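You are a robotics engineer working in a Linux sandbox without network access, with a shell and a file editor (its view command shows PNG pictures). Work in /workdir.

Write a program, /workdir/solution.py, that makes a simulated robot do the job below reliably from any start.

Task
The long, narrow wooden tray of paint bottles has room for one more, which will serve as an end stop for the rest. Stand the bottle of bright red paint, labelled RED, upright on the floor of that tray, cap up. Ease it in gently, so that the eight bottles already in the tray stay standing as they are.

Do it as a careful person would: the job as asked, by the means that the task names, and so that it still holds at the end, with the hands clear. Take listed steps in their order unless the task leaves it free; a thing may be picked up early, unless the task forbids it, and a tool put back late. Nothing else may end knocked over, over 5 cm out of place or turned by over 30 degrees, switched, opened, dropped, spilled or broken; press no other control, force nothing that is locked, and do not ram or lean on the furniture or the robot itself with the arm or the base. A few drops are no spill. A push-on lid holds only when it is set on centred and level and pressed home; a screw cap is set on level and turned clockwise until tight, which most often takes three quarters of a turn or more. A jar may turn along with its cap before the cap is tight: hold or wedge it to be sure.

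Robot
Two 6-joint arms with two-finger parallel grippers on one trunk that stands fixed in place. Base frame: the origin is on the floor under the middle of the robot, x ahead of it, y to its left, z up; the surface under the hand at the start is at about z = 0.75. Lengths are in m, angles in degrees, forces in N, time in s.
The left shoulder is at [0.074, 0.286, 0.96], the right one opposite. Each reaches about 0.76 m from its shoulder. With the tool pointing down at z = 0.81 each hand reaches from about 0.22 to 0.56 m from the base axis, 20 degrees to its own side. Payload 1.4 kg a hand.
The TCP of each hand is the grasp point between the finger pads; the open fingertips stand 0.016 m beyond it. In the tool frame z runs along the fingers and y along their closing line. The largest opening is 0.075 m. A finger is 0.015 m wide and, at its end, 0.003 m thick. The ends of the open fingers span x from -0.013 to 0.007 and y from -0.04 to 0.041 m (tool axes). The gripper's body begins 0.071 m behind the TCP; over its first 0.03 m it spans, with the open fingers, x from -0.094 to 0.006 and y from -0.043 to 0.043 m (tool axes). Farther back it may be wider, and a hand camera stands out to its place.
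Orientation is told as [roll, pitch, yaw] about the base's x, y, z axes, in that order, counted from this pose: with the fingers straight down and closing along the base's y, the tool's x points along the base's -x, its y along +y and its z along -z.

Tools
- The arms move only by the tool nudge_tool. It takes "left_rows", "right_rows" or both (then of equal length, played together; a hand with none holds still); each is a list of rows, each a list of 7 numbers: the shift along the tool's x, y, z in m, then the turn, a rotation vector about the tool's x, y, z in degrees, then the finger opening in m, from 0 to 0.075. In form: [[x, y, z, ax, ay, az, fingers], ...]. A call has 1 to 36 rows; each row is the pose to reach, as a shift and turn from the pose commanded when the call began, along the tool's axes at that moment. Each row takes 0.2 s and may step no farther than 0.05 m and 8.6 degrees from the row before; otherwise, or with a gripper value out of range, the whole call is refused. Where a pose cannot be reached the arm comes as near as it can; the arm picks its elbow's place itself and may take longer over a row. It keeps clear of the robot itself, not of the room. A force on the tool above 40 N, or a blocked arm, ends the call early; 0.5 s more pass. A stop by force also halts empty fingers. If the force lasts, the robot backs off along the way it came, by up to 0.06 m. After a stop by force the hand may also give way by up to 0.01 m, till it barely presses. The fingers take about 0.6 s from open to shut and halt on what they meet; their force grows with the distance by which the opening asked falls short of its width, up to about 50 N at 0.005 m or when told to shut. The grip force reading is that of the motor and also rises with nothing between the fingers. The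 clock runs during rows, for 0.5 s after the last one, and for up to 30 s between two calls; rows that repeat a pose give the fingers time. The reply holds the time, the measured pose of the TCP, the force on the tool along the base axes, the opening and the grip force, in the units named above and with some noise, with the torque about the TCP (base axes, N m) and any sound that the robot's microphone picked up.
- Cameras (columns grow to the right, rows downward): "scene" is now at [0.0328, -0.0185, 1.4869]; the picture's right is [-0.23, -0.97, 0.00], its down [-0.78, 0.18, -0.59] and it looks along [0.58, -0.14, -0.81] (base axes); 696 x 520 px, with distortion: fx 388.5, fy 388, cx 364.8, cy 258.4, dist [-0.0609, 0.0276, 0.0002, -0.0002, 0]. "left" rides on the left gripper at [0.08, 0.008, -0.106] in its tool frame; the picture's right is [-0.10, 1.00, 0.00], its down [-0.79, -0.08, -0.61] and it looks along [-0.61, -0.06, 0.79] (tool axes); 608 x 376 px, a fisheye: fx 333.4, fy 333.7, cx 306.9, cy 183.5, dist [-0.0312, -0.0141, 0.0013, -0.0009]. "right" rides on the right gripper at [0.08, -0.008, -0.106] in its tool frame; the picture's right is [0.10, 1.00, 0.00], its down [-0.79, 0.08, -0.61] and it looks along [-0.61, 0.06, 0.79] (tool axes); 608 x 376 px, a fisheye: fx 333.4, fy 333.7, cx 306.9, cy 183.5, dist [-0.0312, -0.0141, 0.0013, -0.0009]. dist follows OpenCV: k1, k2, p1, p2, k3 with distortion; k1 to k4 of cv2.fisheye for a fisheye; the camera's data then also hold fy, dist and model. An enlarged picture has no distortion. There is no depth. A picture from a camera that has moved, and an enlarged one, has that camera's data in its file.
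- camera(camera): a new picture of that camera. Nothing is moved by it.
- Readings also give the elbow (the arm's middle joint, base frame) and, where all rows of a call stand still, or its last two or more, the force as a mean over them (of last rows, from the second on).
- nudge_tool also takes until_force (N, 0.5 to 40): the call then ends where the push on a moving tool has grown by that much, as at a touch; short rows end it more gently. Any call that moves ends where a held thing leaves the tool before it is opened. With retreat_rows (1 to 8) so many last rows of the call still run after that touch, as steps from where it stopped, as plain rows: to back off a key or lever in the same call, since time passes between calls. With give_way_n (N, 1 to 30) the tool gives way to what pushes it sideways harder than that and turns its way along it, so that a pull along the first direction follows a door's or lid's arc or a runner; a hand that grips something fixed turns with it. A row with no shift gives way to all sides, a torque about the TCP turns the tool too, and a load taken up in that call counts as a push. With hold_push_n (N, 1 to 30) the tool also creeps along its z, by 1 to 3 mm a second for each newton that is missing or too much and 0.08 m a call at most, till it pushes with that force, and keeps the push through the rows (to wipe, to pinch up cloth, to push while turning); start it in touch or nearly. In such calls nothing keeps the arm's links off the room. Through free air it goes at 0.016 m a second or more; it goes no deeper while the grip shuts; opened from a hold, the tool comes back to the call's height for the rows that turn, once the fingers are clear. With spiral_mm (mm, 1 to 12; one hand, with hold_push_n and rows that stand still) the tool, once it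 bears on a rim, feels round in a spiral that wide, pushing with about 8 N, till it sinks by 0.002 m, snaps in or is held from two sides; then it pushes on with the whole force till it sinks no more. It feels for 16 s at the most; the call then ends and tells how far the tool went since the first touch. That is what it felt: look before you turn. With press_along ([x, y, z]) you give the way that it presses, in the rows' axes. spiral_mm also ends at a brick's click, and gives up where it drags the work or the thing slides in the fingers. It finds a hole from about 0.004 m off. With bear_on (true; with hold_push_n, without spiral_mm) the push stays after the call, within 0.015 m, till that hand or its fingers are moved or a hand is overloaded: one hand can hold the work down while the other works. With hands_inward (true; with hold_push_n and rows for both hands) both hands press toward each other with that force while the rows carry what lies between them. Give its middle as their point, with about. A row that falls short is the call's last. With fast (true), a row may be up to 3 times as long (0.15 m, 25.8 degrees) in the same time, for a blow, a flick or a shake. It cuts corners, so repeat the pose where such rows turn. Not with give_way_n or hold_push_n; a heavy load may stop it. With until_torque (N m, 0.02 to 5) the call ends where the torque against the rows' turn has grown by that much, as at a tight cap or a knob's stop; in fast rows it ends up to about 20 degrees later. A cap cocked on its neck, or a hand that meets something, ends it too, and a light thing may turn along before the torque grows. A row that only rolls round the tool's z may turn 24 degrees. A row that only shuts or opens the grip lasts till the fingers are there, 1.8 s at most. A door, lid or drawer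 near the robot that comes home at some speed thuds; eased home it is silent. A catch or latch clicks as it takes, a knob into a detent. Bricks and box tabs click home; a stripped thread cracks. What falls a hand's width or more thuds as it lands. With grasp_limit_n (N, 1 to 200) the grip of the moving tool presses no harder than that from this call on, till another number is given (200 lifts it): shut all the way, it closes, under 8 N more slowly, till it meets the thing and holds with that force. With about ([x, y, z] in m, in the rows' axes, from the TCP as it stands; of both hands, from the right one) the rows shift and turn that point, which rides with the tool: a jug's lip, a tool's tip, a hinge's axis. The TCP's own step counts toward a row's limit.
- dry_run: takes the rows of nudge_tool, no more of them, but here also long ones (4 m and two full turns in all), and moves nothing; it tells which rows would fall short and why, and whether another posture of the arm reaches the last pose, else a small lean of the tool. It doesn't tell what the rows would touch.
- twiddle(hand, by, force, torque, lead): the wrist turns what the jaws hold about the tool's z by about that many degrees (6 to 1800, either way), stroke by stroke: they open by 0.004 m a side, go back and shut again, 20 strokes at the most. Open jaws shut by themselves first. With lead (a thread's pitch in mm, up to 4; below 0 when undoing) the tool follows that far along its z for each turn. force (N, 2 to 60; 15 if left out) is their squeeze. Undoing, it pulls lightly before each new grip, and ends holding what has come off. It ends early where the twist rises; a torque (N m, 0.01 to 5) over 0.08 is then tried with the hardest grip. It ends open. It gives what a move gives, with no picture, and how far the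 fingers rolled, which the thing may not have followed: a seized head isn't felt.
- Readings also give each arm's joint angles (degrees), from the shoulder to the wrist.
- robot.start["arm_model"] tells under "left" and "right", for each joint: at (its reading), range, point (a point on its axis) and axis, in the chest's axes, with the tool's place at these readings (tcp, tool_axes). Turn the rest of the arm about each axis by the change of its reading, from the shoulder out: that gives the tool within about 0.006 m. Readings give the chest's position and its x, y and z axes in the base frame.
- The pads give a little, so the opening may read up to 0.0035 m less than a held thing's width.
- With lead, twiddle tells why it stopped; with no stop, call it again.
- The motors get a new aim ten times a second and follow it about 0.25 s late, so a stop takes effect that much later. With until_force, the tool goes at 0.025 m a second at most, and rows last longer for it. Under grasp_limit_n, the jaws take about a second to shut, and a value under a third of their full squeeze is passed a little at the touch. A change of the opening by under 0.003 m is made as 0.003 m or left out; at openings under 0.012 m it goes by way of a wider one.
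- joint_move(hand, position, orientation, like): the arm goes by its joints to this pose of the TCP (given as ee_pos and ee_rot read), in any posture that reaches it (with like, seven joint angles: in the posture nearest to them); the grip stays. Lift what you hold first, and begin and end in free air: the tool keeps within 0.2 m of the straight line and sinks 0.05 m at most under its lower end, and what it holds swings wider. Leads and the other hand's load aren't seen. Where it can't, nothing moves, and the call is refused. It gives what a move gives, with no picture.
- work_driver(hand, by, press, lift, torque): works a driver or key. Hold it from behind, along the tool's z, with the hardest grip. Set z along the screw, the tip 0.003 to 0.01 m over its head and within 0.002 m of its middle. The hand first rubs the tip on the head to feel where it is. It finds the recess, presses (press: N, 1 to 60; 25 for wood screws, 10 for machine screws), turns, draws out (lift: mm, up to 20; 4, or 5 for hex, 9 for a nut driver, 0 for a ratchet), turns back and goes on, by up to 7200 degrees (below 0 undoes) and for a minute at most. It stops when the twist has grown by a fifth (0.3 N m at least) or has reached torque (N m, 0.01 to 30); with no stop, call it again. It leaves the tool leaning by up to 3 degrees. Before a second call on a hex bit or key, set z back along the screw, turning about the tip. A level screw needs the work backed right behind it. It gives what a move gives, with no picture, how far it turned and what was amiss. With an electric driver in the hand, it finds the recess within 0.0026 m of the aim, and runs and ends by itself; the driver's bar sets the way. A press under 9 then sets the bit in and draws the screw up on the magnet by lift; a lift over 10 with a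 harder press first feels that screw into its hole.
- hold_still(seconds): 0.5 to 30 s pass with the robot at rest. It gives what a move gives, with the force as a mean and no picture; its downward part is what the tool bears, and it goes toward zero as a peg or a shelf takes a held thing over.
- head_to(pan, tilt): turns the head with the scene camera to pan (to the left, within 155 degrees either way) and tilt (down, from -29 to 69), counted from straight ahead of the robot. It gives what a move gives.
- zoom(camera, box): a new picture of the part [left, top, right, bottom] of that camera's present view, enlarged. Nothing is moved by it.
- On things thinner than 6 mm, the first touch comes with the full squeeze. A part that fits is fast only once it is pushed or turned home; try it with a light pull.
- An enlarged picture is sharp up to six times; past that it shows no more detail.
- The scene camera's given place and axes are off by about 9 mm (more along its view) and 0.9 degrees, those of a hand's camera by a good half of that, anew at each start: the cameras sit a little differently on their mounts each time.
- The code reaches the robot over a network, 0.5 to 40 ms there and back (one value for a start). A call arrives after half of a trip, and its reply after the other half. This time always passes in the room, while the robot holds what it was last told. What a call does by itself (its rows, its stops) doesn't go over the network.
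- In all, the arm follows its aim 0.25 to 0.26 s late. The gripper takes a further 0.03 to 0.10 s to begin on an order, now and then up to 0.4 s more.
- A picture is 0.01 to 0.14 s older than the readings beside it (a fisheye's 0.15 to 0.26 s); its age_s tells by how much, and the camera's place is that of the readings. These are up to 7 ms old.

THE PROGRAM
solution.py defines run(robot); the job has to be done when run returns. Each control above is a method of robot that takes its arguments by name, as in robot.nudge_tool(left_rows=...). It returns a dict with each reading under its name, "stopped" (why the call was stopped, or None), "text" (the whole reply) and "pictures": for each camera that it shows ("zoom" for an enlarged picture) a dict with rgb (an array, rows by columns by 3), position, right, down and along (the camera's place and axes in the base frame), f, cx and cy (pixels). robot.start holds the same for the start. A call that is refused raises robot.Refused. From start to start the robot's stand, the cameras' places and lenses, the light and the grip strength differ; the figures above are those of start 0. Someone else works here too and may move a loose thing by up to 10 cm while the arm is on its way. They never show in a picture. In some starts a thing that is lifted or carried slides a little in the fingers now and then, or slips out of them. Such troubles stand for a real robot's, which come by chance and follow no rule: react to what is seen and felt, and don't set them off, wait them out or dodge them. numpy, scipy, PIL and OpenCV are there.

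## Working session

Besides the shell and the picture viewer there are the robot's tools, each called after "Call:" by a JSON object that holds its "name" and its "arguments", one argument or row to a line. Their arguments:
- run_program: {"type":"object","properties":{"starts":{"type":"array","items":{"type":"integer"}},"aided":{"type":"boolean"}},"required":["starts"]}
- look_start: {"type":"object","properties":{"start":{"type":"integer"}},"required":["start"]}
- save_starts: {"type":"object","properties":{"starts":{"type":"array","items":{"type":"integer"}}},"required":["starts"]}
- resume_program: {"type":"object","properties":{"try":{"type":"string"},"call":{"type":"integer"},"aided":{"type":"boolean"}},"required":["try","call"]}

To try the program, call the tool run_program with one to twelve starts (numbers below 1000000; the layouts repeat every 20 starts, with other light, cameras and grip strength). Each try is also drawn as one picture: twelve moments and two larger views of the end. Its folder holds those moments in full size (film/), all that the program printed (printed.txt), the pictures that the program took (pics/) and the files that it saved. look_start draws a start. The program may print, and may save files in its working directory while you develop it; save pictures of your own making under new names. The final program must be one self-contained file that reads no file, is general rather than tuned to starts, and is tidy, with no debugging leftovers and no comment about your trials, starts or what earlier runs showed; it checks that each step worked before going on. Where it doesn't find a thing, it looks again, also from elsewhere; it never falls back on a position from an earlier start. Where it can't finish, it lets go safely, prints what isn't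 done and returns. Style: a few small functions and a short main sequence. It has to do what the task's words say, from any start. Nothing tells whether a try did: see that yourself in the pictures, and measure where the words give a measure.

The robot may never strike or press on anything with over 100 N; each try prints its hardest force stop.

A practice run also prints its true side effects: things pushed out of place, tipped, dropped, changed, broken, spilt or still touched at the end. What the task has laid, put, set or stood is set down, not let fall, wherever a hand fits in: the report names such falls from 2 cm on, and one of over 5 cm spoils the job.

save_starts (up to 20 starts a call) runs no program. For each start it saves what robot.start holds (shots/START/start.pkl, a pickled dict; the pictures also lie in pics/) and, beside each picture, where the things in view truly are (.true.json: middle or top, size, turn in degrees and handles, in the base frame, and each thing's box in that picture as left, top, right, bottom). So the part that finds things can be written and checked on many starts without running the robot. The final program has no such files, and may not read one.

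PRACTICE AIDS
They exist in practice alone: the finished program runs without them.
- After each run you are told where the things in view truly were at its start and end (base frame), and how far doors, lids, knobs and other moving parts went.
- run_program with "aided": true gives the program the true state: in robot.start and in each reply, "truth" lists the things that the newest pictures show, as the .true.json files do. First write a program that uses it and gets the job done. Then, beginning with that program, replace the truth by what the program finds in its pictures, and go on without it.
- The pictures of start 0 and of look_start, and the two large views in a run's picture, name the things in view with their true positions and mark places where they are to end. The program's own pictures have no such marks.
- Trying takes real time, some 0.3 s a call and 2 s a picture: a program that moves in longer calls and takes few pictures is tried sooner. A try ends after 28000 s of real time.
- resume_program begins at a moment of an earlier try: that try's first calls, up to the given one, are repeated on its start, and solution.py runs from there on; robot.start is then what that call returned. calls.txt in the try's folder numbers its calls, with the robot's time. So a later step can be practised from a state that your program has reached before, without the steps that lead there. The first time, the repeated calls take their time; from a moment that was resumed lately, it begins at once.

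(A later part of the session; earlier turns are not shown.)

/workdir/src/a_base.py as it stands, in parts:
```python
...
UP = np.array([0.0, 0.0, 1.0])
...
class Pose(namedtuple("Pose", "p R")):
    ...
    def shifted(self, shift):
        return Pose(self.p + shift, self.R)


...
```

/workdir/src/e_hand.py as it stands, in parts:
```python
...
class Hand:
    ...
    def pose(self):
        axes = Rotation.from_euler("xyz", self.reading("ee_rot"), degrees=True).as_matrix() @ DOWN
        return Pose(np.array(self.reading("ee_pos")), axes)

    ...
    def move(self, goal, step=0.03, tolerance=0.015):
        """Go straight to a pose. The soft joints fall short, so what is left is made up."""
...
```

```bash
cd /workdir; ls; cat mk.sh; wc -l src/*; cat src/a_base.py src/b_view.py
```

```text
dev
mk.sh
pics
runs
shots
solution.py
src
src_v7
src_v8
start0
tab.py
#!/bin/sh
cd /workdir
if [ "$1" = final ]; then cat src/[a-y]*.py > solution.py; else cat src/[a-y]*.py dev/wrap.py $2 > solution.py; fi
python3 -m py_compile solution.py && rm -rf __pycache__ && wc -l solution.py
  102 src/a_base.py
  186 src/b_view.py
   61 src/c_bottle.py
  109 src/d_tray.py
  175 src/e_hand.py
  162 src/f_job.py
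  795 total
"""Stand the red paint bottle in the free end of the tray of paint bottles.

The head camera finds the bottle and the tray. The right hand's camera then measures both
against the fingers, by fitting their outlines to its pictures. The bottle is carried low
and in short steps, and the way it sits in the fingers is measured anew after every step.
"""
from collections import namedtuple
from copy import copy

import cv2
import numpy as np
from scipy.spatial.transform import Rotation

UP = np.array([0.0, 0.0, 1.0])
TABLE = 0.75

# A paint bottle: radii, and heights over its foot.
BODY_R, LABEL_R, CAP_R = 0.0164, 0.0168, 0.0141
LABEL_LOW, LABEL_HIGH, CAP_LOW, CAP_HIGH = 0.007, 0.0342, 0.0735, 0.0985
PAINT = (LABEL_HIGH + CAP_LOW) / 2
LABEL, BODY, CAP = (0.015, 0.031), (0.039, 0.062), (0.079, 0.095)  # bands of one colour
# The tray: outer half sizes, wall, and heights over the table.
HALF_LENGTH, HALF_WIDTH, WALL, RIM, FLOOR = 0.205, 0.033, 0.007, 0.026, 0.004
ROW_COUNT, PITCH = 8, 2.5 * BODY_R
# A finger in the tool frame, y counted from its pad: three points on its back, two on its pad.
FINGER = np.array([[0.0077, 0.0015, 0.0147], [0.0088, 0.006, -0.0151], [0.0096, 0.0205, -0.0523],
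                   [-0.0028, 0, 0.018], [-0.0399, 0, -0.0343]])

SHOULDER = np.array([0.06, -0.3, 0.0])  # the upright axis that the right arm swings about
DOWN = np.diag([-1.0, 1.0, -1.0])  # the tool's axes when the fingers point straight down
OPEN, AJAR = 0.075, 0.055
LEAN = 43  # degrees; leaning forward, the hand reaches farther and its camera sees the bottle whole
GRIP_HEIGHT = 0.05  # over the foot
BODY_GRIP, CAP_GRIP = 0.064, 0.088  # the highest grips that still hold the body, and the cap
CARRY, HOP = 0.038, 0.035  # the foot's height over the table, and the way between two looks
TRAVEL = 0.98  # a height at which the hands pass over everything on the table
ATTEMPTS = 8

ANY, RED, DARK = 0, 1, 2  # what lies on the inner side of an outline


class Failed(Exception):
    """A step did not work out."""


# ---------------------------------------------------------------- geometry

class Pose(namedtuple("Pose", "p R")):
    """A frame: its origin, and its axes as columns."""

    def out(self, points):
        return np.asarray(points) @ self.R.T + self.p

    def into(self, points):
        return (np.asarray(points) - self.p) @ self.R

    def __mul__(self, other):
        return Pose(self.out(other.p), self.R @ other.R)

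    def inverse(self):
        return Pose(-self.p @ self.R, self.R.T)

    def shifted(self, shift):
        return Pose(self.p + shift, self.R)


ORIGIN = Pose(np.zeros(3), np.eye(3))


def unit(v):
    return v / np.maximum(np.linalg.norm(v, axis=-1, keepdims=True), 1e-12)


def turn(vector):
    return Rotation.from_rotvec(vector).as_matrix()


def turn_vector(R):
    return Rotation.from_matrix(R).as_rotvec()


def yawed(degrees):
    return turn(UP * np.radians(degrees))


def turn_between(a, b):
    axis = np.cross(a, b)
    return turn(unit(axis) * np.arctan2(np.linalg.norm(axis), a @ b))


def heading_of(v):
    return np.degrees(np.arctan2(v[1], v[0]))


def tilt_of(pose):
    return np.degrees(np.arccos(np.clip(pose.R[2, 2], -1, 1)))


def grid(*axes):
    return np.stack(np.meshgrid(*axes, indexing="ij"), -1).reshape(-1, len(axes))


# ---------------------------------------------------------------- pictures

class View:
    """A picture with its camera's model and a few colour maps."""

    def __init__(self, picture):
        axes = np.array([picture["right"], picture["down"], picture["along"]], float).T
        self.pose = Pose(np.array(picture["position"], float), Rotation.from_matrix(axes).as_matrix())
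        self.f = np.array([picture["f"], picture.get("fy", picture["f"])])
        self.centre = np.array([picture["cx"], picture["cy"]])
        self.fisheye = picture.get("model") == "fisheye"
        self.k = np.array(picture.get("dist", np.zeros(4)), float)
        rgb = cv2.GaussianBlur(np.asarray(picture["rgb"], np.float32), (0, 0), 0.7)
        self.rgb = rgb * (100 / max(float(rgb.max(2).mean()), 20))
        self.size = np.array(rgb.shape[1::-1])
        self.hidden = np.zeros(rgb.shape[:2], np.float32)
        r, g, b = np.moveaxis(self.rgb + 8, 2, 0)
        self.blue = b.copy()
        self.red = ((r > 2.9 * g) & (r > 2.4 * b) & (r > 45)).astype(np.float32)
        self.pale = (np.clip((b / r - 0.5) * 5, 0, 1) * np.clip((g / r - 0.7) * 10, 0, 1)
                     * np.clip((g - 45) / 25, 0, 1) * np.clip((r / b - 0.7) * 10, 0, 1))

    def _stretch(self, t):
        k = self.k
        return 1 + k[0] * t**2 + k[1] * t**4 + (k[2] * t**6 + k[3] * t**8 if self.fisheye else 0)

    def project(self, points):
        x = self.pose.into(points)
        side = np.maximum(np.linalg.norm(x[..., :2], axis=-1, keepdims=True), 1e-9)
        t = np.minimum(np.arctan2(side, x[..., 2:]), 1.5)
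        t = t if self.fisheye else np.tan(t)
        return x[..., :2] / side * t * self._stretch(t) * self.f + self.centre

    def ray(self, pixels):
        x = (np.asarray(pixels, float) - self.centre) / self.f
        t = side = np.maximum(np.linalg.norm(x, axis=-1, keepdims=True), 1e-9)
        for _ in range(8):
            t = side / self._stretch(t)
        t = t if self.fisheye else np.arctan(t)
        return np.concatenate([x / side * np.sin(t), np.cos(t)], -1) @ self.pose.R.T

    def at_height(self, pixels, z):
        ray = self.ray(pixels)
        return self.pose.p + ray * (z - self.pose.p[2]) / ray[..., 2:]

    def shows(self, pixels, margin=2):
        inside = ((pixels > margin) & (pixels < self.size - 1 - margin)).all(-1)
        return inside & (self.sample(self.hidden, pixels) < 0.5)

    def without(self, covers):
        """The same view, blind to what lies behind these sets of points."""
        view, hidden = copy(self), self.hidden.copy()
        for points in covers:
            cv2.fillConvexPoly(hidden, cv2.convexHull(self.project(points).astype(np.int32)), 1.0)
        view.hidden = cv2.dilate(hidden, np.ones((7, 7), np.uint8))
        return view

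    @staticmethod
    def sample(image, pixels):
        pixels = np.asarray(pixels, np.float32)
        found = cv2.remap(image, pixels.reshape(-1, pixels.shape[-2], 2), None, cv2.INTER_LINEAR,
                          borderMode=cv2.BORDER_REPLICATE)
        return found.reshape(pixels.shape[:-1] + image.shape[2:])


# ---------------------------------------------------------------- fitting outlines
# An outline is an array with one row per sample: point, tangent, outward direction, kind.

def edge(points, tangent, outward, kind):
    columns = [np.broadcast_to(v, points.shape) for v in (points, tangent, outward)]
    return np.column_stack(columns + [np.full(len(points), kind)])


def straight(a, b, outward, kind, count):
    a, b = np.array(a, float), np.array(b, float)
    return edge(np.linspace(a, b, 2 * count + 1)[1::2], unit(b - a), np.array(outward, float), kind)


def bottle_outline(eye, band=RED):
    """The lines of an upright bottle at the origin, as seen from the eye."""
    facing = np.arctan2(eye[1], eye[0])
    distance = max(np.hypot(eye[0], eye[1]), 1.1 * BODY_R)

    def radial(angles):
        return np.column_stack([np.cos(facing + angles), np.sin(facing + angles), 0 * angles])

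    def arc(radius, height, outward, kind, span=1.05, count=10):
        out = radial(np.linspace(-span, span, count))
        return edge(out * radius + UP * height, np.cross(UP, out), outward, kind)

    def flanks(radius, low, high, kind, count):
        out = radial(np.repeat([-1, 1], count) * np.arccos(radius / distance))
        return edge(out * radius + np.outer(np.tile(np.linspace(low, high, count), 2), UP), UP, out, kind)

    lid = radial(np.linspace(-1.2, 1.2, 10) + (np.pi if eye[2] > CAP_HIGH else 0))
    return np.vstack([
        arc(LABEL_R, LABEL_LOW, UP, band), arc(LABEL_R, LABEL_HIGH, -UP, band),
        arc(CAP_R, CAP_LOW, UP, band), arc(BODY_R - 0.001, 0.0005, -UP, band, 0.8, 6),
        flanks(BODY_R, LABEL_HIGH + 0.002, CAP_LOW - 0.009, band, 10),
        flanks(LABEL_R, LABEL_LOW + 0.002, LABEL_HIGH - 0.002, ANY, 7),
        flanks(CAP_R, CAP_LOW + 0.003, CAP_HIGH - 0.008, ANY, 4),
        edge(lid * (CAP_R - 0.0005) + UP * CAP_HIGH, np.cross(UP, lid), UP, ANY)])


def contrast(view, pose, outline, reach):
    """Each sample's pixel and normal, and how strong an edge lies at each offset along it."""
    point, tangent, outward, kind = outline[:, :3], outline[:, 3:6], outline[:, 6:9], outline[:, 9:]
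    pixel = view.project(pose.out(point))
    along = unit(view.project(pose.out(point + 1e-4 * tangent)) - pixel)
    normal = along[:, ::-1] * [1, -1]
    normal *= np.sign(((view.project(pose.out(point + 1e-4 * outward)) - pixel) * normal).sum(1))[:, None]
    line = pixel[:, None] + np.arange(-reach - 1, reach + 2)[:, None] * normal[:, None]
    colour = np.mean([view.sample(view.rgb, line + k * along[:, None]) for k in (-2, 0, 2)], 0)
    step = (colour[:, :-2] - colour[:, 2:]) / np.sqrt(colour[:, 1:-1].max(2, keepdims=True) / 100 + 0.1)
    strength = np.where(kind == RED, step[..., 0] - step[..., 1],
                        np.where(kind == DARK, -step[..., 0], np.linalg.norm(step, axis=2) / 1.7))
    return pixel, normal, np.maximum(strength, 0) * view.shows(line[:, 1:-1])


def spread(metres, degrees):
    """The doubt in a guessed pose, as three shifts and three turns."""
    return np.repeat([metres, np.radians(degrees)], 3)


def best(fits):
    return max(fits, key=lambda found: found[1], default=(None, 0.0))


def fit(view, guess, outline_from, doubt, reaches, start=None):
    """Move a model from its guessed pose until its outline lies on the picture's edges.

    Gives the pose and the share of the outline that has found an edge.
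    """
    pose, support = start or guess, 0.0
    for reach in reaches:
        outline = outline_from(pose)
        if len(outline):
            outline = outline[view.shows(view.project(pose.out(outline[:, :3])), 3)]
        if len(outline) < 20:
            return pose, 0.0
        pixel, normal, strength = contrast(view, pose, outline, reach)
        peaks = (strength[:, 1:-1] >= strength[:, :-2]) & (strength[:, 1:-1] > strength[:, 2:])
        before, peak, after = strength[:, :-2], strength[:, 1:-1], strength[:, 2:]
        offset = np.arange(1 - reach, reach) + (after - before) / np.maximum(4 * peak - 2 * before - 2 * after, 1e-6)
        weight = peaks * peak**2 / (peak**2 + 8**2)
        points = pose.out(outline[:, :3])
        motions = [*np.eye(3), *np.cross(np.eye(3)[:, None], points - pose.p)]
        slope = np.column_stack([((view.project(points + 1e-5 * m) - pixel) * normal).sum(1) * 1e5 for m in motions])
        away = np.r_[pose.p - guess.p, turn_vector(pose.R @ guess.R.T)]
        step, prior = np.zeros(6), np.diag(1 / np.square(doubt))
        for width in np.geomspace(reach / 2, max(reach / 6, 0.8), 8):
            match = weight * np.exp(-0.5 * ((offset - (slope @ step)[:, None]) / width) ** 2)
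            total = match.sum(1)
            aim = (match * offset).sum(1) / np.maximum(total, 1e-9)
            trust = total / (total + 0.3) / (4 * width**2)
            step = np.linalg.solve(slope.T * trust @ slope + prior, slope.T @ (trust * aim) - prior @ away)
        pose, support = Pose(pose.p + step[:3], turn(step[3:]) @ pose.R), match.max(1).mean()
    return pose, support


def search(view, guess, outline_from, doubt, radius, judge=lambda pose: 1.0):
    """Fit from a grid of starts across the line of sight, then from starts round the best one.

    judge: how well the picture's colours suit a pose. Gives the pose and its quality (0 to 1).
    """
    def best_of(starts, reaches=(12, 7, 4)):
        fits = [fit(view, guess, outline_from, doubt, reaches, start) for start in starts]
        return best((pose, support * judge(pose)) for pose, support in fits)

    sight = guess.p - view.pose.p
    across = turn_between(UP, unit(sight))[:, :2] * 14 * np.linalg.norm(sight) / view.f[0]
    count = round(radius / np.linalg.norm(across[:, 0]))
    pose = best_of(guess.shifted(across @ k) for k in grid(*[range(-count, count + 1)] * 2))[0]
    steps = np.vstack([np.zeros(6), 0.5 * np.diag(doubt), -0.5 * np.diag(doubt)])
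    pose = best_of(Pose(pose.p + step[:3], turn(step[3:]) @ pose.R) for step in steps)[0]
    return best_of([pose], (5, 4, 4))


def finger_outline(gap):
    """The silhouette of both fingers in the tool's frame, as the hand's camera sees it."""
    tip, bend, root, inner_tip, inner_root = FINGER + [0, gap / 2, 0]
    one = np.vstack([straight(tip, bend, [0, 1, 0], DARK, 8), straight(bend, root, [0, 1, 0], DARK, 14),
                     straight(inner_tip, inner_root, [0, -1, 0], DARK, 14)])
    return np.vstack([one, one * [1, -1, 1, 1, -1, 1, 1, -1, 1, 1]])
```

```bash
cd /workdir; cat src/c_bottle.py src/d_tray.py
```

```text
# ---------------------------------------------------------------- finding the red bottle

def share(view, image, pose, band, radius=BODY_R, angles=(-0.8, -0.4, 0, 0.4, 0.8), unseen=0.5):
    """The mean of a colour map over a band of heights on the near side of a bottle."""
    eye = pose.into(view.pose.p)
    front, side = unit(eye * [1, 1, 0]), unit(np.cross(UP, eye))
    a, h = grid(angles, np.linspace(*band, 5)).T[..., None]
    pixels = view.project(pose.out(radius * (np.cos(a) * front + np.sin(a) * side) + h * UP))
    seen = view.shows(pixels)
    return view.sample(image, pixels)[seen].mean() if seen.sum() > 4 else unseen


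def redness(view, pose):
    """How well the picture shows red just where a bottle at this pose has it."""
    beside = share(view, view.red, pose, BODY, BODY_R + 0.006, (-1.57, 1.57))
    return share(view, view.red, pose, BODY) * (1 - beside) * (1 - share(view, view.red, pose, LABEL))


def likeness(view, pose):
    """How well the picture shows red paint, a pale label and a pale cap on a bottle at this pose."""
    label, cap = share(view, view.pale, pose, LABEL), share(view, view.pale, pose, CAP, CAP_R)
    return redness(view, pose) * (min(1.5 * label, 1) + cap) / 2


def red_patches(view):
    """The pixels of each sizeable patch of bright red, largest first."""
    mask = cv2.morphologyEx(view.red.astype(np.uint8), cv2.MORPH_OPEN, np.ones((3, 3), np.uint8))
    count, labels, stats, _ = cv2.connectedComponentsWithStats(mask)
    order = 1 + np.argsort(-stats[1:count, cv2.CC_STAT_AREA])[:25]
    return [np.argwhere(labels == i)[:, ::-1] for i in order if stats[i, cv2.CC_STAT_AREA] > 15]


def bottle_guesses(view, axis, level=None):
    """Poses of a bottle with this axis that would explain a red patch, likeliest first.

    The distance follows from the level that the bottle stands on, or else from the patch's width.
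    """
    guesses = []
    for patch in red_patches(view):
        rays = view.ray(patch)
        ray = unit(rays.mean(0))
        width = np.ptp(np.percentile(rays @ unit(np.cross(ray, axis)), [5, 95])) / 0.86
        distance = 2 * BODY_R / max(width, 1e-4) if level is None else (level + PAINT - view.pose.p[2]) / ray[2]
        shift = BODY_R * 0.75 * (axis @ ray) / max(np.linalg.norm(np.cross(axis, ray)), 0.3)
        if 0 < distance < 2:
            guesses.append(Pose(view.pose.p + ray * distance - axis * (PAINT + shift), turn_between(UP, axis)))
    return sorted(guesses, key=lambda pose: -likeness(view, pose))


def fit_bottle(view, guess, doubt, colours):
    """The bottle's pose near a guess, and how well its outline and its colours fit (0 to 1)."""
    return search(view, guess, lambda at: bottle_outline(at.into(view.pose.p)), doubt, 0.0,
                  lambda at: min(colours(view, at) / 0.35, 1))


def bottle_hull(pose):
    """Points that enclose a bottle."""
    angle, height = grid(np.arange(0, 2 * np.pi, 0.5), [0, CAP_HIGH]).T
    return pose.out(np.column_stack([BODY_R * np.cos(angle), BODY_R * np.sin(angle), height]))


# ---------------------------------------------------------------- finding the tray
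# The tray's frame lies on the table under the middle of its free end; x runs along the row.

Tray = namedtuple("Tray", "pose row")  # row: how far along x each bottle stands


def hidden_by_bottles(points, eye, feet):
    """Which points lie behind upright bottles with these feet, as seen from the eye."""
    to_eye = (eye - points)[:, None]
    start = points[:, None] - feet
    flat = np.maximum((to_eye[..., :2] ** 2).sum(-1), 1e-12)
    nearest = -(start[..., :2] * to_eye[..., :2]).sum(-1) / flat
    miss = ((start[..., :2] + nearest[..., None] * to_eye[..., :2]) ** 2).sum(-1)
    hidden = np.zeros(len(points), bool)
    for radius, low, high in ((BODY_R - 0.001, 0, CAP_LOW - 0.005), (CAP_R - 0.001, CAP_LOW - 0.005, CAP_HIGH - 0.001)):
        half = np.sqrt(np.maximum(radius**2 - miss, 0) / flat)
        enter, leave = np.maximum(nearest - half, 0), nearest + half
        z = start[..., 2] + np.array([enter, leave]) * to_eye[..., 2]
        hidden |= ((leave > enter) & (z.max(0) > low) & (z.min(0) < high)).any(1)
    return hidden


def hidden_by_walls(points, eye):
    """Which points inside the tray lie behind its rim, as seen from the eye."""
    at_rim = points + (eye - points) * ((RIM - points[:, 2:]) / (eye[2] - points[:, 2:]))
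    inside = (points[:, 2] > FLOOR / 2) & (points[:, 2] < RIM - 0.004)
    return inside & ((np.abs(at_rim[:, 1]) > HALF_WIDTH - WALL) | (at_rim[:, 0] < WALL))


def rim_outline(eye):
    """The long walls' and the free end's lines, as seen from the eye."""
    lines, outer, inner, far = [], HALF_WIDTH, HALF_WIDTH - WALL, 2 * HALF_LENGTH
    for side in (-1, 1):
        faces_eye = side * eye[1] > outer
        for y, z in ((outer - 0.001, 0.001) if faces_eye else (outer - 0.001, RIM - 0.001), (inner + 0.001, RIM - 0.001)):
            lines += [straight([WALL, side * y, z], [0.1, side * y, z], [0, side, 0], ANY, 14),
                      straight([0.1, side * y, z], [far - WALL, side * y, z], [0, side, 0], ANY, 12)]
    for x, z in ((0.001, 0.001 if eye[0] < 0 else RIM - 0.001), (WALL - 0.001, RIM - 0.001)):
        lines.append(straight([x, -inner, z], [x, inner, z], [-1, 0, 0], ANY, 12))
    return np.vstack(lines)


def tray_outline(eye, row):
    """The visible lines of the tray and its bottles."""
    feet = np.column_stack([row, 0 * row, 0 * row + FLOOR])
    lines = [rim_outline(eye)]
    for k, foot in enumerate(feet):
        lines.append((bottle_outline(eye - foot, ANY) + np.r_[foot, np.zeros(7)])[::1 if k < 2 else 2])
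    lines = np.vstack(lines)
    return lines[~(hidden_by_bottles(lines[:, :3], eye, feet) | hidden_by_walls(lines[:, :3], eye))]


def find_row(view):
    """The middle and the direction of the row of pale caps, roughly."""
    cell = 0.004
    x, y = np.arange(0.15, 0.95, cell), np.arange(-0.4, 0.7, cell)
    pixels = view.project(grid(x, y, [TABLE + FLOOR + CAP_HIGH]).reshape(len(x), len(y), 3))
    pale = view.sample(view.pale, pixels) * view.shows(pixels)
    span = np.arange(-55, 56) * cell
    rows = []
    for yaw in range(0, 180, 2):
        u, v, _ = (grid(span, span, [0]) @ yawed(yaw)).T.reshape(3, len(span), len(span))
        u, v, end = np.abs(u), np.abs(v), PITCH * ROW_COUNT / 2
        caps = (u < end - 0.005) & (v < 0.009)
        around = ((u < end) & (v > 0.028) & (v < 0.045)) | ((u > end + 0.008) & (u < end + 0.05) & (v < 0.028))
        score = cv2.filter2D(pale, -1, (caps / caps.sum() - 1.5 * around / around.sum()).astype(np.float32))
        i, j = np.unravel_index(score.argmax(), score.shape)
        rows.append(((np.array([x[i], y[j], TABLE]), yaw), score[i, j]))
    return best(rows)[0]


def bottle_in(tray, x):
    return tray.pose * Pose(np.array([x, 0, FLOOR]), np.eye(3))


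def banded(view, pose):
    """How clearly a bottle at this pose shows paint between a paler label and a paler cap."""
    label, body, cap = (share(view, view.blue, pose, band, unseen=unseen)
                        for band, unseen in ((LABEL, np.inf), (BODY, 20), (CAP, 0)))
    return np.clip(min(label, cap) / (body + 5) - 0.7, 0, 1)


def fit_tray(view, guess, doubt, radius):
    """The tray within a radius of a guess, and how well it fits (0 to 1)."""
    def judge(pose):
        return banded(view, bottle_in(Tray(pose, guess.row), guess.row[0])) if radius else 1.0

    pose, quality = search(view, guess.pose, lambda at: tray_outline(at.into(view.pose.p), guess.row),
                           doubt, radius, judge)
    return Tray(pose, guess.row), quality


def tray_guesses(middle, yaw):
    """The two ways a tray can lie round a row of bottles that stands at one of its ends."""
    row = 2 * HALF_LENGTH - WALL - PITCH * (np.arange(ROW_COUNT, 0, -1) - 0.5)
    return [Tray(Pose(middle - R[:, 0] * row.mean(), R), row) for R in (yawed(yaw), yawed(yaw + 180))]


def row_stands(view, tray):
    """Whether the picture shows the cap of every bottle of the row at its place."""
    def cap_at(x):
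        pose = bottle_in(tray, x)
        outline = bottle_outline(pose.into(view.pose.p), ANY)
        strength = contrast(view, pose, outline[outline[:, 2] >= CAP_LOW], 1)[2].max(1)
        return np.mean(strength / (strength + 8)) * view.sample(view.pale, view.project(pose.out([UP * CAP_HIGH])))[0]

    return min(max(cap_at(x + shift) for shift in np.linspace(-0.006, 0.006, 7)) for x in tray.row) > 0.3
```

```bash
cd /workdir; cat src/e_hand.py src/f_job.py; cat dev/x_moved.py dev/wrap.py
```

```text
# ---------------------------------------------------------------- the arms

def tool_axes(heading, lean):
    """The tool with its fingers leaning from straight down toward a heading."""
    return yawed(heading) @ turn([0, -np.radians(lean), 0]) @ DOWN


class Hand:
    """One arm with its gripper and its camera."""

    def __init__(self, robot, side):
        self.robot, self.side, self.state = robot, side, robot.start
        self.opening = OPEN
        self.mount = ORIGIN  # what the camera's given place is off by, in the tool frame
        self.load = None  # the held bottle in the tool frame

    def reading(self, name):
        return self.state[f"{self.side}_{name}"]

    @property
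    def pose(self):
        axes = Rotation.from_euler("xyz", self.reading("ee_rot"), degrees=True).as_matrix() @ DOWN
        return Pose(np.array(self.reading("ee_pos")), axes)

    @property
    def bottle(self):
        return self.pose * self.load

    @property
    def gap(self):
        return self.reading("finger_gap")

    def holds(self):
        return self.opening == 0 and 1.4 * CAP_R < self.gap < 2.2 * BODY_R

    def _play(self, rows):
        self.state = self.robot.nudge_tool(**{f"{self.side}_rows": [[*map(float, row), self.opening] for row in rows]})

    def move(self, goal, step=0.03, tolerance=0.015):
        """Go straight to a pose. The soft joints fall short, so what is left is made up."""
        for _ in range(3):
            way = self.pose.inverse() * goal
            row = np.r_[way.p, np.degrees(turn_vector(way.R))]
            count = int(max(np.linalg.norm(row[:3]) / step, np.linalg.norm(row[3:]) / 6)) + 1
            self._play(np.linspace(0, row, count + 1)[1:])
            if self.state["stopped"]:
                raise Failed(f"the {self.side} arm was stopped: {self.state['stopped']}")
            if np.linalg.norm(self.pose.p - goal.p) < tolerance:
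                return
        if np.linalg.norm(self.pose.p - goal.p) > max(tolerance, 0.02):
            raise Failed(f"the {self.side} arm cannot reach {goal.p.round(2)}")

    def grip(self, opening):
        self.opening = opening
        self._play(np.zeros((2, 6)))

    def rest(self):
        self.state = self.robot.hold_still(seconds=0.5)

    def look(self):
        view = View(self.robot.camera(camera=self.side)["pictures"][self.side])
        view.pose = self.pose * self.mount * self.pose.inverse() * view.pose
        return view

    def calibrate(self):
        """Find where the camera truly sits, from how it sees the open fingers."""
        view = self.look()
        view.pose = self.pose.inverse() * view.pose
        fingers, quality = search(view, ORIGIN, lambda _: finger_outline(OPEN), spread(0.005, 0.35), 0.011)
        if quality < 0.5:
            raise Failed("the hand's camera does not show the fingers clearly")
        self.mount = fingers.inverse() * self.mount

    def hull(self):
        """Points that enclose the gripper."""
        finger = np.vstack([FINGER + [0, self.gap / 2, 0], grid([0.006, -0.06], [0.05], [-0.07])])
        return self.pose.out(np.vstack([finger, finger * [1, -1, 1]]))

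    def park(self):
        """Rise and swing out to the arm's own side, clear of the table and of the head's view."""
        sign = 1 if self.side == "left" else -1
        self.opening = OPEN
        if self.pose.p[2] < TRAVEL:
            self.move(self.pose.shifted(UP * (TRAVEL - self.pose.p[2])), tolerance=0.05)
        self.move(Pose(np.array([0.24, 0.48 * sign, TRAVEL + 0.04]), tool_axes(40 * sign, 0)), tolerance=0.05)


# ---------------------------------------------------------------- looking

def head_views(robot):
    """Pictures from the head, turned one way after another."""
    for pan, tilt in ((0, 58), (-30, 55), (30, 55), (0, 42)):
        robot.head_to(pan=pan, tilt=tilt)
        yield View(robot.camera(camera="scene")["pictures"]["scene"])


def zoomed(robot, view, point, radius):
    half = radius * view.f[0] / np.linalg.norm(point - view.pose.p) * np.array([4 / 3, 1])
    middle = np.clip(view.project(point), half, view.size - half)
    box = np.r_[middle - half, middle + half].round().astype(int).tolist()
    return View(robot.zoom(camera="scene", box=box)["pictures"]["zoom"])


def past_red(view):
    """The head's view, blind to the red bottle, which may hide part of the tray."""
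    guesses = bottle_guesses(view, UP, TABLE + FLOOR)[:1]
    return view.without(bottle_hull(guess) for guess in guesses if likeness(view, guess) > 0.2)


def find_tray(robot, known=None):
    """The tray as the head sees it, and whether its row of bottles stands."""
    for view in head_views(robot):
        for anew in (False, True) if known else (True,):
            guesses = tray_guesses(*find_row(past_red(view))) if anew else [known]
            close = past_red(zoomed(robot, view, guesses[0].pose.out([HALF_LENGTH, 0, 0.04]), 0.22))
            tray, quality = best(fit_tray(close, guess, spread(0.01, 1.0), 0.02) for guess in guesses)
            if quality > 0.42:
                return tray, row_stands(close, tray)
    raise Failed("the tray with its row of bottles is not to be seen")


def find_bottle(robot, tray):
    """The red bottle as the head sees it. The bottles of the row are passed over."""
    level = tray.pose.p[2] + FLOOR

    def guesses(view):
        places = [(guess, tray.pose.into(guess.p)) for guess in bottle_guesses(view, UP, level)]
        return [guess for guess, (x, y, _) in places if abs(y) > HALF_WIDTH or not tray.row[0] < x < 2 * HALF_LENGTH]

    for view in head_views(robot):
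        for rough in guesses(view)[:3]:
            close = zoomed(robot, view, rough.out(UP * PAINT), 0.11)
            bottle, quality = best(fit_bottle(close, guess, spread(0.006, 3), likeness) for guess in guesses(close)[:2])
            if quality > 0.42:
                return Pose(close.at_height(close.project(bottle.p), level), bottle.R)
    raise Failed("the red bottle is not to be seen")


def sight_bottle(hand, expected, doubt):
    """A picture from the hand, and the red bottle in it, no farther than doubt from where it is expected."""
    for _ in range(2):
        view = hand.look()
        guesses = [expected] + bottle_guesses(view, expected.R[:, 2])[:1]
        bottle, quality = best(fit_bottle(view, guess, spread(0.015, 6), redness) for guess in guesses)
        if quality > 0.3 and np.linalg.norm(bottle.out(UP * PAINT) - expected.out(UP * PAINT)) < doubt:
            return view, bottle
        hand.rest()
    raise Failed("the red bottle is not where it was")


def watch_load(hand, gap_before):
    """Check that the bottle is still held and measure how it sits in the fingers; gives the view past it."""
    if hand.reading("finger_force") < 15 or abs(hand.gap - gap_before) > 0.0005:
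        hand.rest()
    if not hand.holds():
        raise Failed("the bottle has slipped out of the fingers")
    view, bottle = sight_bottle(hand, hand.bottle, 0.06)
    hand.load = hand.pose.inverse() * bottle
    return view.without([hand.hull(), bottle_hull(bottle)])


def levelled(tray, height):
    return Tray(Pose(np.r_[tray.pose.p[:2], height], yawed(heading_of(tray.pose.R[:, 0]))), tray.row)


def sight_tray(robot, view, tray):
    """The tray in a picture from the hand. If it has gone from its place, the head looks for it."""
    for again in (False, True):
        guess = levelled(find_tray(robot)[0], tray.pose.p[2]) if again else tray
        seen, quality = fit_tray(view, guess, spread(0.02, 3), 0.03)
        if quality > 0.36:
            return seen
    raise Failed("the hand's camera does not find the tray")


# ---------------------------------------------------------------- the steps of the job

def pick_up(hand, bottle):
    """Close in on the standing bottle, looking again at every stage, and take it by its body."""
    heading = heading_of(bottle.p - SHOULDER)
    forward, axes = yawed(heading)[:, 0], tool_axes(heading, LEAN)

    def stage(back, up):
        return Pose(bottle.out(UP * GRIP_HEIGHT) - back * forward + up * UP, axes)

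    hand.move(stage(0.12, 0.18))
    hand.move(stage(0.10, 0.09))
    hand.calibrate()
    hand.grip(AJAR)
    bottle = sight_bottle(hand, bottle, 0.06)[1]
    for back, up, doubt in ((0.055, 0.055, 0.025), (0.028, 0.025, 0.012), (0, 0, 0.01)):
        hand.move(stage(back, up), 0.015, 0.003 + back / 10)
        bottle = sight_bottle(hand, bottle, doubt)[1]
    if np.linalg.norm(stage(0, 0).p - hand.pose.p) > 0.003:
        hand.move(stage(0, 0), 0.01, 0.002)
    hand.load = hand.pose.inverse() * bottle
    hand.grip(0.0)
    watch_load(hand, hand.gap)


def hop(hand, tray, aim, straighten=False):
    """One short step of the bottle's foot toward a point in the tray's frame: up first, then round the shoulder."""
    foot = hand.bottle.p
    rise = aim[2] - tray.pose.into(foot)[2]
    here, there = ((point - SHOULDER) * [1, 1, 0] for point in (foot, tray.pose.out(aim)))
    part = 0.0 if rise > 0.008 else HOP / max(np.linalg.norm(there - here), HOP)
    heading = np.interp(part, [0, 1], [heading_of(here), heading_of(there)])
    radius = np.interp(part, [0, 1], np.linalg.norm([here, there], axis=1))
    outward = 0.15 * max(rise, 0)  # a rising hand is drawn inward by the joints' friction
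    goal = foot - here + (radius + outward) * yawed(heading)[:, 0] + max(rise, -0.01) * UP
    axes = tool_axes(heading, LEAN)
    if straighten:
        axes = turn_between(axes @ hand.load.R[:, 2], tray.pose.R[:, 2]) @ axes
    hand.move(Pose(goal - axes @ hand.load.p, axes), 0.012, 0.03)


def gap_in(tray):
    """The middle of the free part of the tray's floor, in the tray's frame."""
    return np.array([(WALL + tray.row[0] - BODY_R) / 2, 0, FLOOR])


def beside(hand, tray):
    """A place at carrying height next to the gap, from which the hand's camera sees past its load."""
    return np.array([gap_in(tray)[0], np.copysign(0.075, tray.pose.into(hand.bottle.p)[1]), CARRY])


def in_gap(tray, point):
    """Whether a point lies within the walls of the tray's free part, seen from above."""
    x, y, _ = tray.pose.into(point)
    return WALL + BODY_R / 2 < x < tray.row[0] - BODY_R and abs(y) < HALF_WIDTH - WALL - BODY_R / 2


def over_tray(tray, point):
    """Whether a bottle with its foot at this point would come down on any part of the tray."""
    x, y, _ = tray.pose.into(point)
    return -BODY_R < x < 2 * HALF_LENGTH + BODY_R and abs(y) < HALF_WIDTH + BODY_R


def step(hand, tray, aim, straighten=False):
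    """Hop toward the aim and look at the load; gives the view.

    A bottle that has slid down to the table is taken anew. Elsewhere it might not stand, so it is kept if it can be.
    """
    landed = tray.pose.into(hand.bottle.p)[2] < 0.009
    if hand.load.inverse().p[2] > (BODY_GRIP if landed else CAP_GRIP) and not over_tray(tray, hand.bottle.p):
        raise Failed("the bottle has slid down in the fingers")
    gap = hand.gap
    hop(hand, tray, aim, straighten)
    return watch_load(hand, gap)


def carry(robot, hand, tray):
    """Bring the bottle next to the gap; gives the tray as the hand's camera sees it from there."""
    def to_go():
        return np.linalg.norm(tray.pose.into(hand.bottle.p) - beside(hand, tray))

    for _ in range(40):
        view = step(hand, tray, beside(hand, tray))
        if to_go() < 0.15:
            tray = sight_tray(robot, view, tray)
        if to_go() < 0.012:
            return tray
    raise Failed("the bottle does not get to the tray")


def touch_down(hand, level):
    """Lower the hand bit by bit until it no longer follows.

    High over the expected level a stall is likelier the joints' friction, so it has to last longer there.
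    """
    start, stalls = hand.pose, 0
    for _ in range(25):
        height = hand.pose.p[2]
        hand.move(start.shifted(UP * (height - 0.004 - start.p[2])))
        stalls = stalls + 1 if height - hand.pose.p[2] < 0.0015 else 0
        if stalls >= (2 if hand.bottle.p[2] < level + 0.008 else 5):
            return


def ease_in(hand, tray):
    """Bring the bottle over the gap and down onto the tray's floor."""
    sinking = False
    for _ in range(30):
        off = tray.pose.into(hand.bottle.p) - gap_in(tray)
        lined_up = (np.abs(off[:2]) < ([0.014, 0.008] if sinking else [0.006, 0.004])).all()
        sinking = lined_up or (in_gap(tray, hand.bottle.p) and off[2] < RIM / 2)
        if sinking and off[2] < 0.007:
            touch_down(hand, tray.pose.out(gap_in(tray))[2])
            return
        view = step(hand, tray, gap_in(tray) + UP * (0.003 if sinking else CARRY - FLOOR), True)
        tray = fit_tray(view, tray, spread(0.0025, 0.3), 0.0)[0]
    raise Failed("the bottle does not go down into the gap")


def put_down(hand, tray):
    """Set a bottle that is still held down where it is, or beside the tray if it is over a wall."""
    if over_tray(tray, hand.bottle.p) and not in_gap(tray, hand.bottle.p):
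        for _ in range(3):
            hop(hand, tray, beside(hand, tray))
    touch_down(hand, tray.pose.p[2] + FLOOR)
    hand.grip(AJAR)


def clear_away(left, right, tray):
    """Let go safely of whatever is held, draw the fingers back and park both arms."""
    if right.holds():
        put_down(right, tray)
    if right.opening == 0:
        right.grip(AJAR)
    if right.pose.p[2] < TABLE + CAP_HIGH + 0.03:
        right.move(right.pose.shifted(0.04 * UP - 0.055 * right.pose.R[:, 2]), 0.015, 0.04)
    left.park()
    right.park()


def run(robot):
    left, right = Hand(robot, "left"), Hand(robot, "right")
    tray, near, level = None, None, np.inf
    for attempt in range(ATTEMPTS + 1):
        try:
            clear_away(left, right, near)
            tray, row_standing = find_tray(robot, tray)
            bottle = find_bottle(robot, tray)
            if in_gap(tray, bottle.p) and tilt_of(bottle) < 10:
                print("The red bottle stands in the tray." if row_standing else
                      "The red bottle stands in the tray, but not all of the others stand as they did.")
                return
            if attempt < ATTEMPTS:
                near = levelled(tray, TABLE)
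                pick_up(right, bottle)
                level = min(level, right.bottle.p[2])
                near = carry(robot, right, levelled(tray, level))
                ease_in(right, near)
                right.grip(AJAR)
        except (Failed, robot.Refused) as trouble:
            print(f"Attempt {attempt + 1}: {trouble}")
    print("Not done: the red bottle does not stand in the tray.")
_run1=_run
def _run(robot):
    global find_bottle
    OFF=[(.055,-.012),(.045,-.075),(-.06,.075),(.04,.12),(-.095,.06),(.025,-.04)]
    import os,re
    k=int(abs(robot.start['right_ee_pos'][0])*1e4)%len(OFF); print('offset',OFF[k])
    left,right=Hand(robot,'left'),Hand(robot,'right'); clear_away(left,right,None)
    tray=find_tray(robot)[0]; b=find_bottle(robot,tray); pick_up(right,b); lv=right.bottle.p[2]
    right.move(right.pose.shifted(UP*.04),.012); g=right.pose.shifted(np.r_[OFF[k],0])
    right.move(Pose(g.p,tool_axes(heading_of(g.p-SHOULDER),LEAN)),.012,.004); touch_down(right,lv); right.grip(AJAR); clear_away(left,right,None)
    robot.start=robot.hold_still(seconds=.5)
    real=find_bottle; n=[0]
    def fake(r,t):
        n[0]+=1
        return b if n[0]==1 else real(r,t)
    find_bottle=fake
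    _p('#### job'); _run1(robot)


# ======== development wrapper (not part of the final program)
import pickle,sys,time,traceback
np.set_printoptions(precision=1,suppress=True,linewidth=200)
_dbg=open('dbg.txt','w')
def _p(*a): print(*a,file=_dbg,flush=True)
class _Log:
    def __init__(s,robot): s.r=robot; s.L=[('start',{},robot.start)]; s.start=robot.start; s.Refused=robot.Refused; s.T={}
    def __getattr__(s,n):
        def f(**k):
            o=getattr(s.r,n)(**k); s.L.append((n,k,o))
            for t in o.get('truth',[]) or []:
                if t['name']=='red paint bottle' and s.T!=(t['centre'],t['tilt']): s.T=(t['centre'],t['tilt']); _p('      truth red',*s.T)
            snd=[l for l in o['text'].split('\n') if 'sound' in l or 'heard' in l]
            if snd: _p('      SOUND',snd)
            return o
        return f
def _q(name,fmt):
    f=globals()[name]
    def g(*a,**k):
        r=f(*a,**k); _p(f'   [{len(_R.L)-1}]',name,*fmt(r,*a,**k)); return r
    globals()[name]=g
def _s(name):
    f=globals()[name]
    def g(*a,**k):
        _p('==',name); return f(*a,**k)
    globals()[name]=g
_mm=lambda v:(np.asarray(v)*1000).round(1)
_q('fit_tray',lambda r,v,g,*a:(round(float(r[1]),2),_mm(r[0].pose.p),'moved',_mm(r[0].pose.out([.05,0,0])-g.pose.out([.05,0,0])),'yaw',round(heading_of(r[0].pose.R[:,0]),1),'tilt',round(tilt_of(r[0].pose),1)))
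_fb=fit_bottle; _Q=[]
def fit_bottle(*a):
    r=_fb(*a); _Q.append(round(float(r[1]),2)); return r
def _pop(): q=list(_Q); _Q.clear(); return q
_q('sight_bottle',lambda r,h,*a:(_pop(),_mm(r[1].p),'axis',np.degrees(r[1].R[:,2])[:2],'tcp in bottle',_mm(r[1].into(h.pose.p)),'load axis',np.degrees(h.pose.R.T@r[1].R[:,2])[1].round(1),np.degrees(np.arctan2(*(-h.pose.R.T@r[1].R[:,2])[::2])).round(1)))
_q('find_bottle',lambda r,rb,t:(_pop(),_mm(r.p),'axis',np.degrees(r.R[:,2])[:2],'in tray',_mm(t.pose.into(r.p))))
_q('row_stands',lambda r,*a:(r,))
_hop=hop
def hop(h,t,aim,*a,**k):
    _p('   hop from',_mm(t.pose.into(h.bottle.p))); return _hop(h,t,aim,*a,**k)
for _n in ('pick_up','carry','ease_in','touch_down','put_down','clear_away','find_tray','find_bottle','stand_up'):
    if _n in globals(): _s(_n)
_play0=Hand._play
def _play1(s,rows):
    b=s.pose; _play0(s,rows); g=b.out(np.array(rows)[-1][:3])
    _p(f'[{len(_R.L)-1}]',s.side,'t',s.state['clock'],'at',_mm(s.pose.p),'err',_mm(s.pose.p-g),'rot',s.reading('ee_rot'),'gap',s.reading('finger_gap'),s.reading('finger_force'),s.state['stopped'] or '')
Hand._play=_play1
_cal=Hand.calibrate
def _cal1(s): _cal(s); _p('   mount',_mm(s.mount.p),np.degrees(turn_vector(s.mount.R)))
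Hand.calibrate=_cal1
_run=run
def run(robot):
    global _R
    _R=_Log(robot)
    try: _run(_R)
    except Exception: _p(traceback.format_exc()); raise
    finally: pickle.dump(_R.L,open('log.pkl','wb'))
```

```bash
cd /workdir; cp -r src src_v9; python3 - <<'E'
import re
p='src/f_job.py'; s=open(p).read()
s=s.replace("right.move(right.pose.shifted(0.04 * UP - 0.055 * right.pose.R[:, 2]), 0.015, 0.04)","right.move(right.pose.shifted(0.08 * UP), 0.015, 0.04)")
s=s.replace("Let go safely of whatever is held, draw the fingers back and park both arms.","Let go safely of whatever is held, lift the fingers off it and park both arms.")
open(p,'w').write(s)
E
./mk.sh dev dev/x_moved.py; awk 'length>120{print FILENAME": "FNR": "length}' src/*.py; cat dev/sum.py; cat dev/marg.py
```

```text
869 solution.py
src/d_tray.py: 35: 122
import sys,glob,re,os
for d in sorted(glob.glob(f'/workdir/runs/{sys.argv[1]}_start*'),key=lambda p:int(p.split('start')[-1])):
    L=open(d+'/dbg.txt').read().split('\n')
    tq=[float(l.split()[2]) for l in L if 'fit_tray' in l]
    bq=[max(eval(l[l.index('[',6):l.index(']',l.index('[',6))+1])) for l in L if 'sight_bottle' in l]
    tr=[l.strip()[10:] for l in L if 'truth red' in l]
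    print(os.path.basename(d),'|',open(d+'/printed.txt').read().strip().replace('\n',' / ')[:300])
    print('    tray q',tq,'\n    bottle q min',min(bq,default=0),'end',tr[-1:] ,[l[l.index('in tray'):] for l in L if 'in tray' in l][-1:],[l.strip()[:60] for l in L if 'mount' in l][:1])
import sys,glob,pickle,numpy as np
np.set_printoptions(precision=0,suppress=True,linewidth=200)
u=np.array([1,1,0])/2**.5; v=np.array([-1,1,0])/2**.5
for d in sorted(sum((glob.glob(f'/workdir/runs/{a}_start*') for a in sys.argv[1:]),[]),key=lambda p:int(p.split('start')[-1])):
    L=pickle.load(open(d+'/log.pkl','rb')); path=[]; H={}
    for c,k,o in L:
        for t in o.get('truth',[]) or []:
            H.setdefault(t['name'],[]).append(t)
    br=np.array(H['brown paint bottle'][0]['centre']); o=br-u*.0955; o[2]=.793
    P=[(np.array([(np.array(t['centre'])-o)@a for a in (u,v,np.array([0,0,1]))])*1000,t['tilt']) for t in H['red paint bottle']]
    cross=[p[2] for p,t in P if -60<p[1]<-10 and p[0]>-20]
    desc=[p for p,t in P if abs(p[1])<=12 and p[0]>0 and p[2]<30]
    carry=[p[2] for p,t in P if p[1]<-60 and p[2]>3]
    moved={n:round(1000*np.linalg.norm(np.array(h[-1]['centre'])-h[0]['centre'])) for n,h in H.items() if 'centre' in h[0] and 'centre' in h[-1] and not n.startswith('red paint') and not n.endswith(('cap','lid'))}
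    print(d.split('/')[-1],'carry z',round(min(carry)),round(max(carry)),'cross z',np.array(cross),'desc x',np.array([min(p[0] for p in desc),max(p[0] for p in desc)]),'y',np.array([min(p[1] for p in desc),max(p[1] for p in desc)]),'tilt',max(t for p,t in P),{n:m for n,m in moved.items() if m>1})
```

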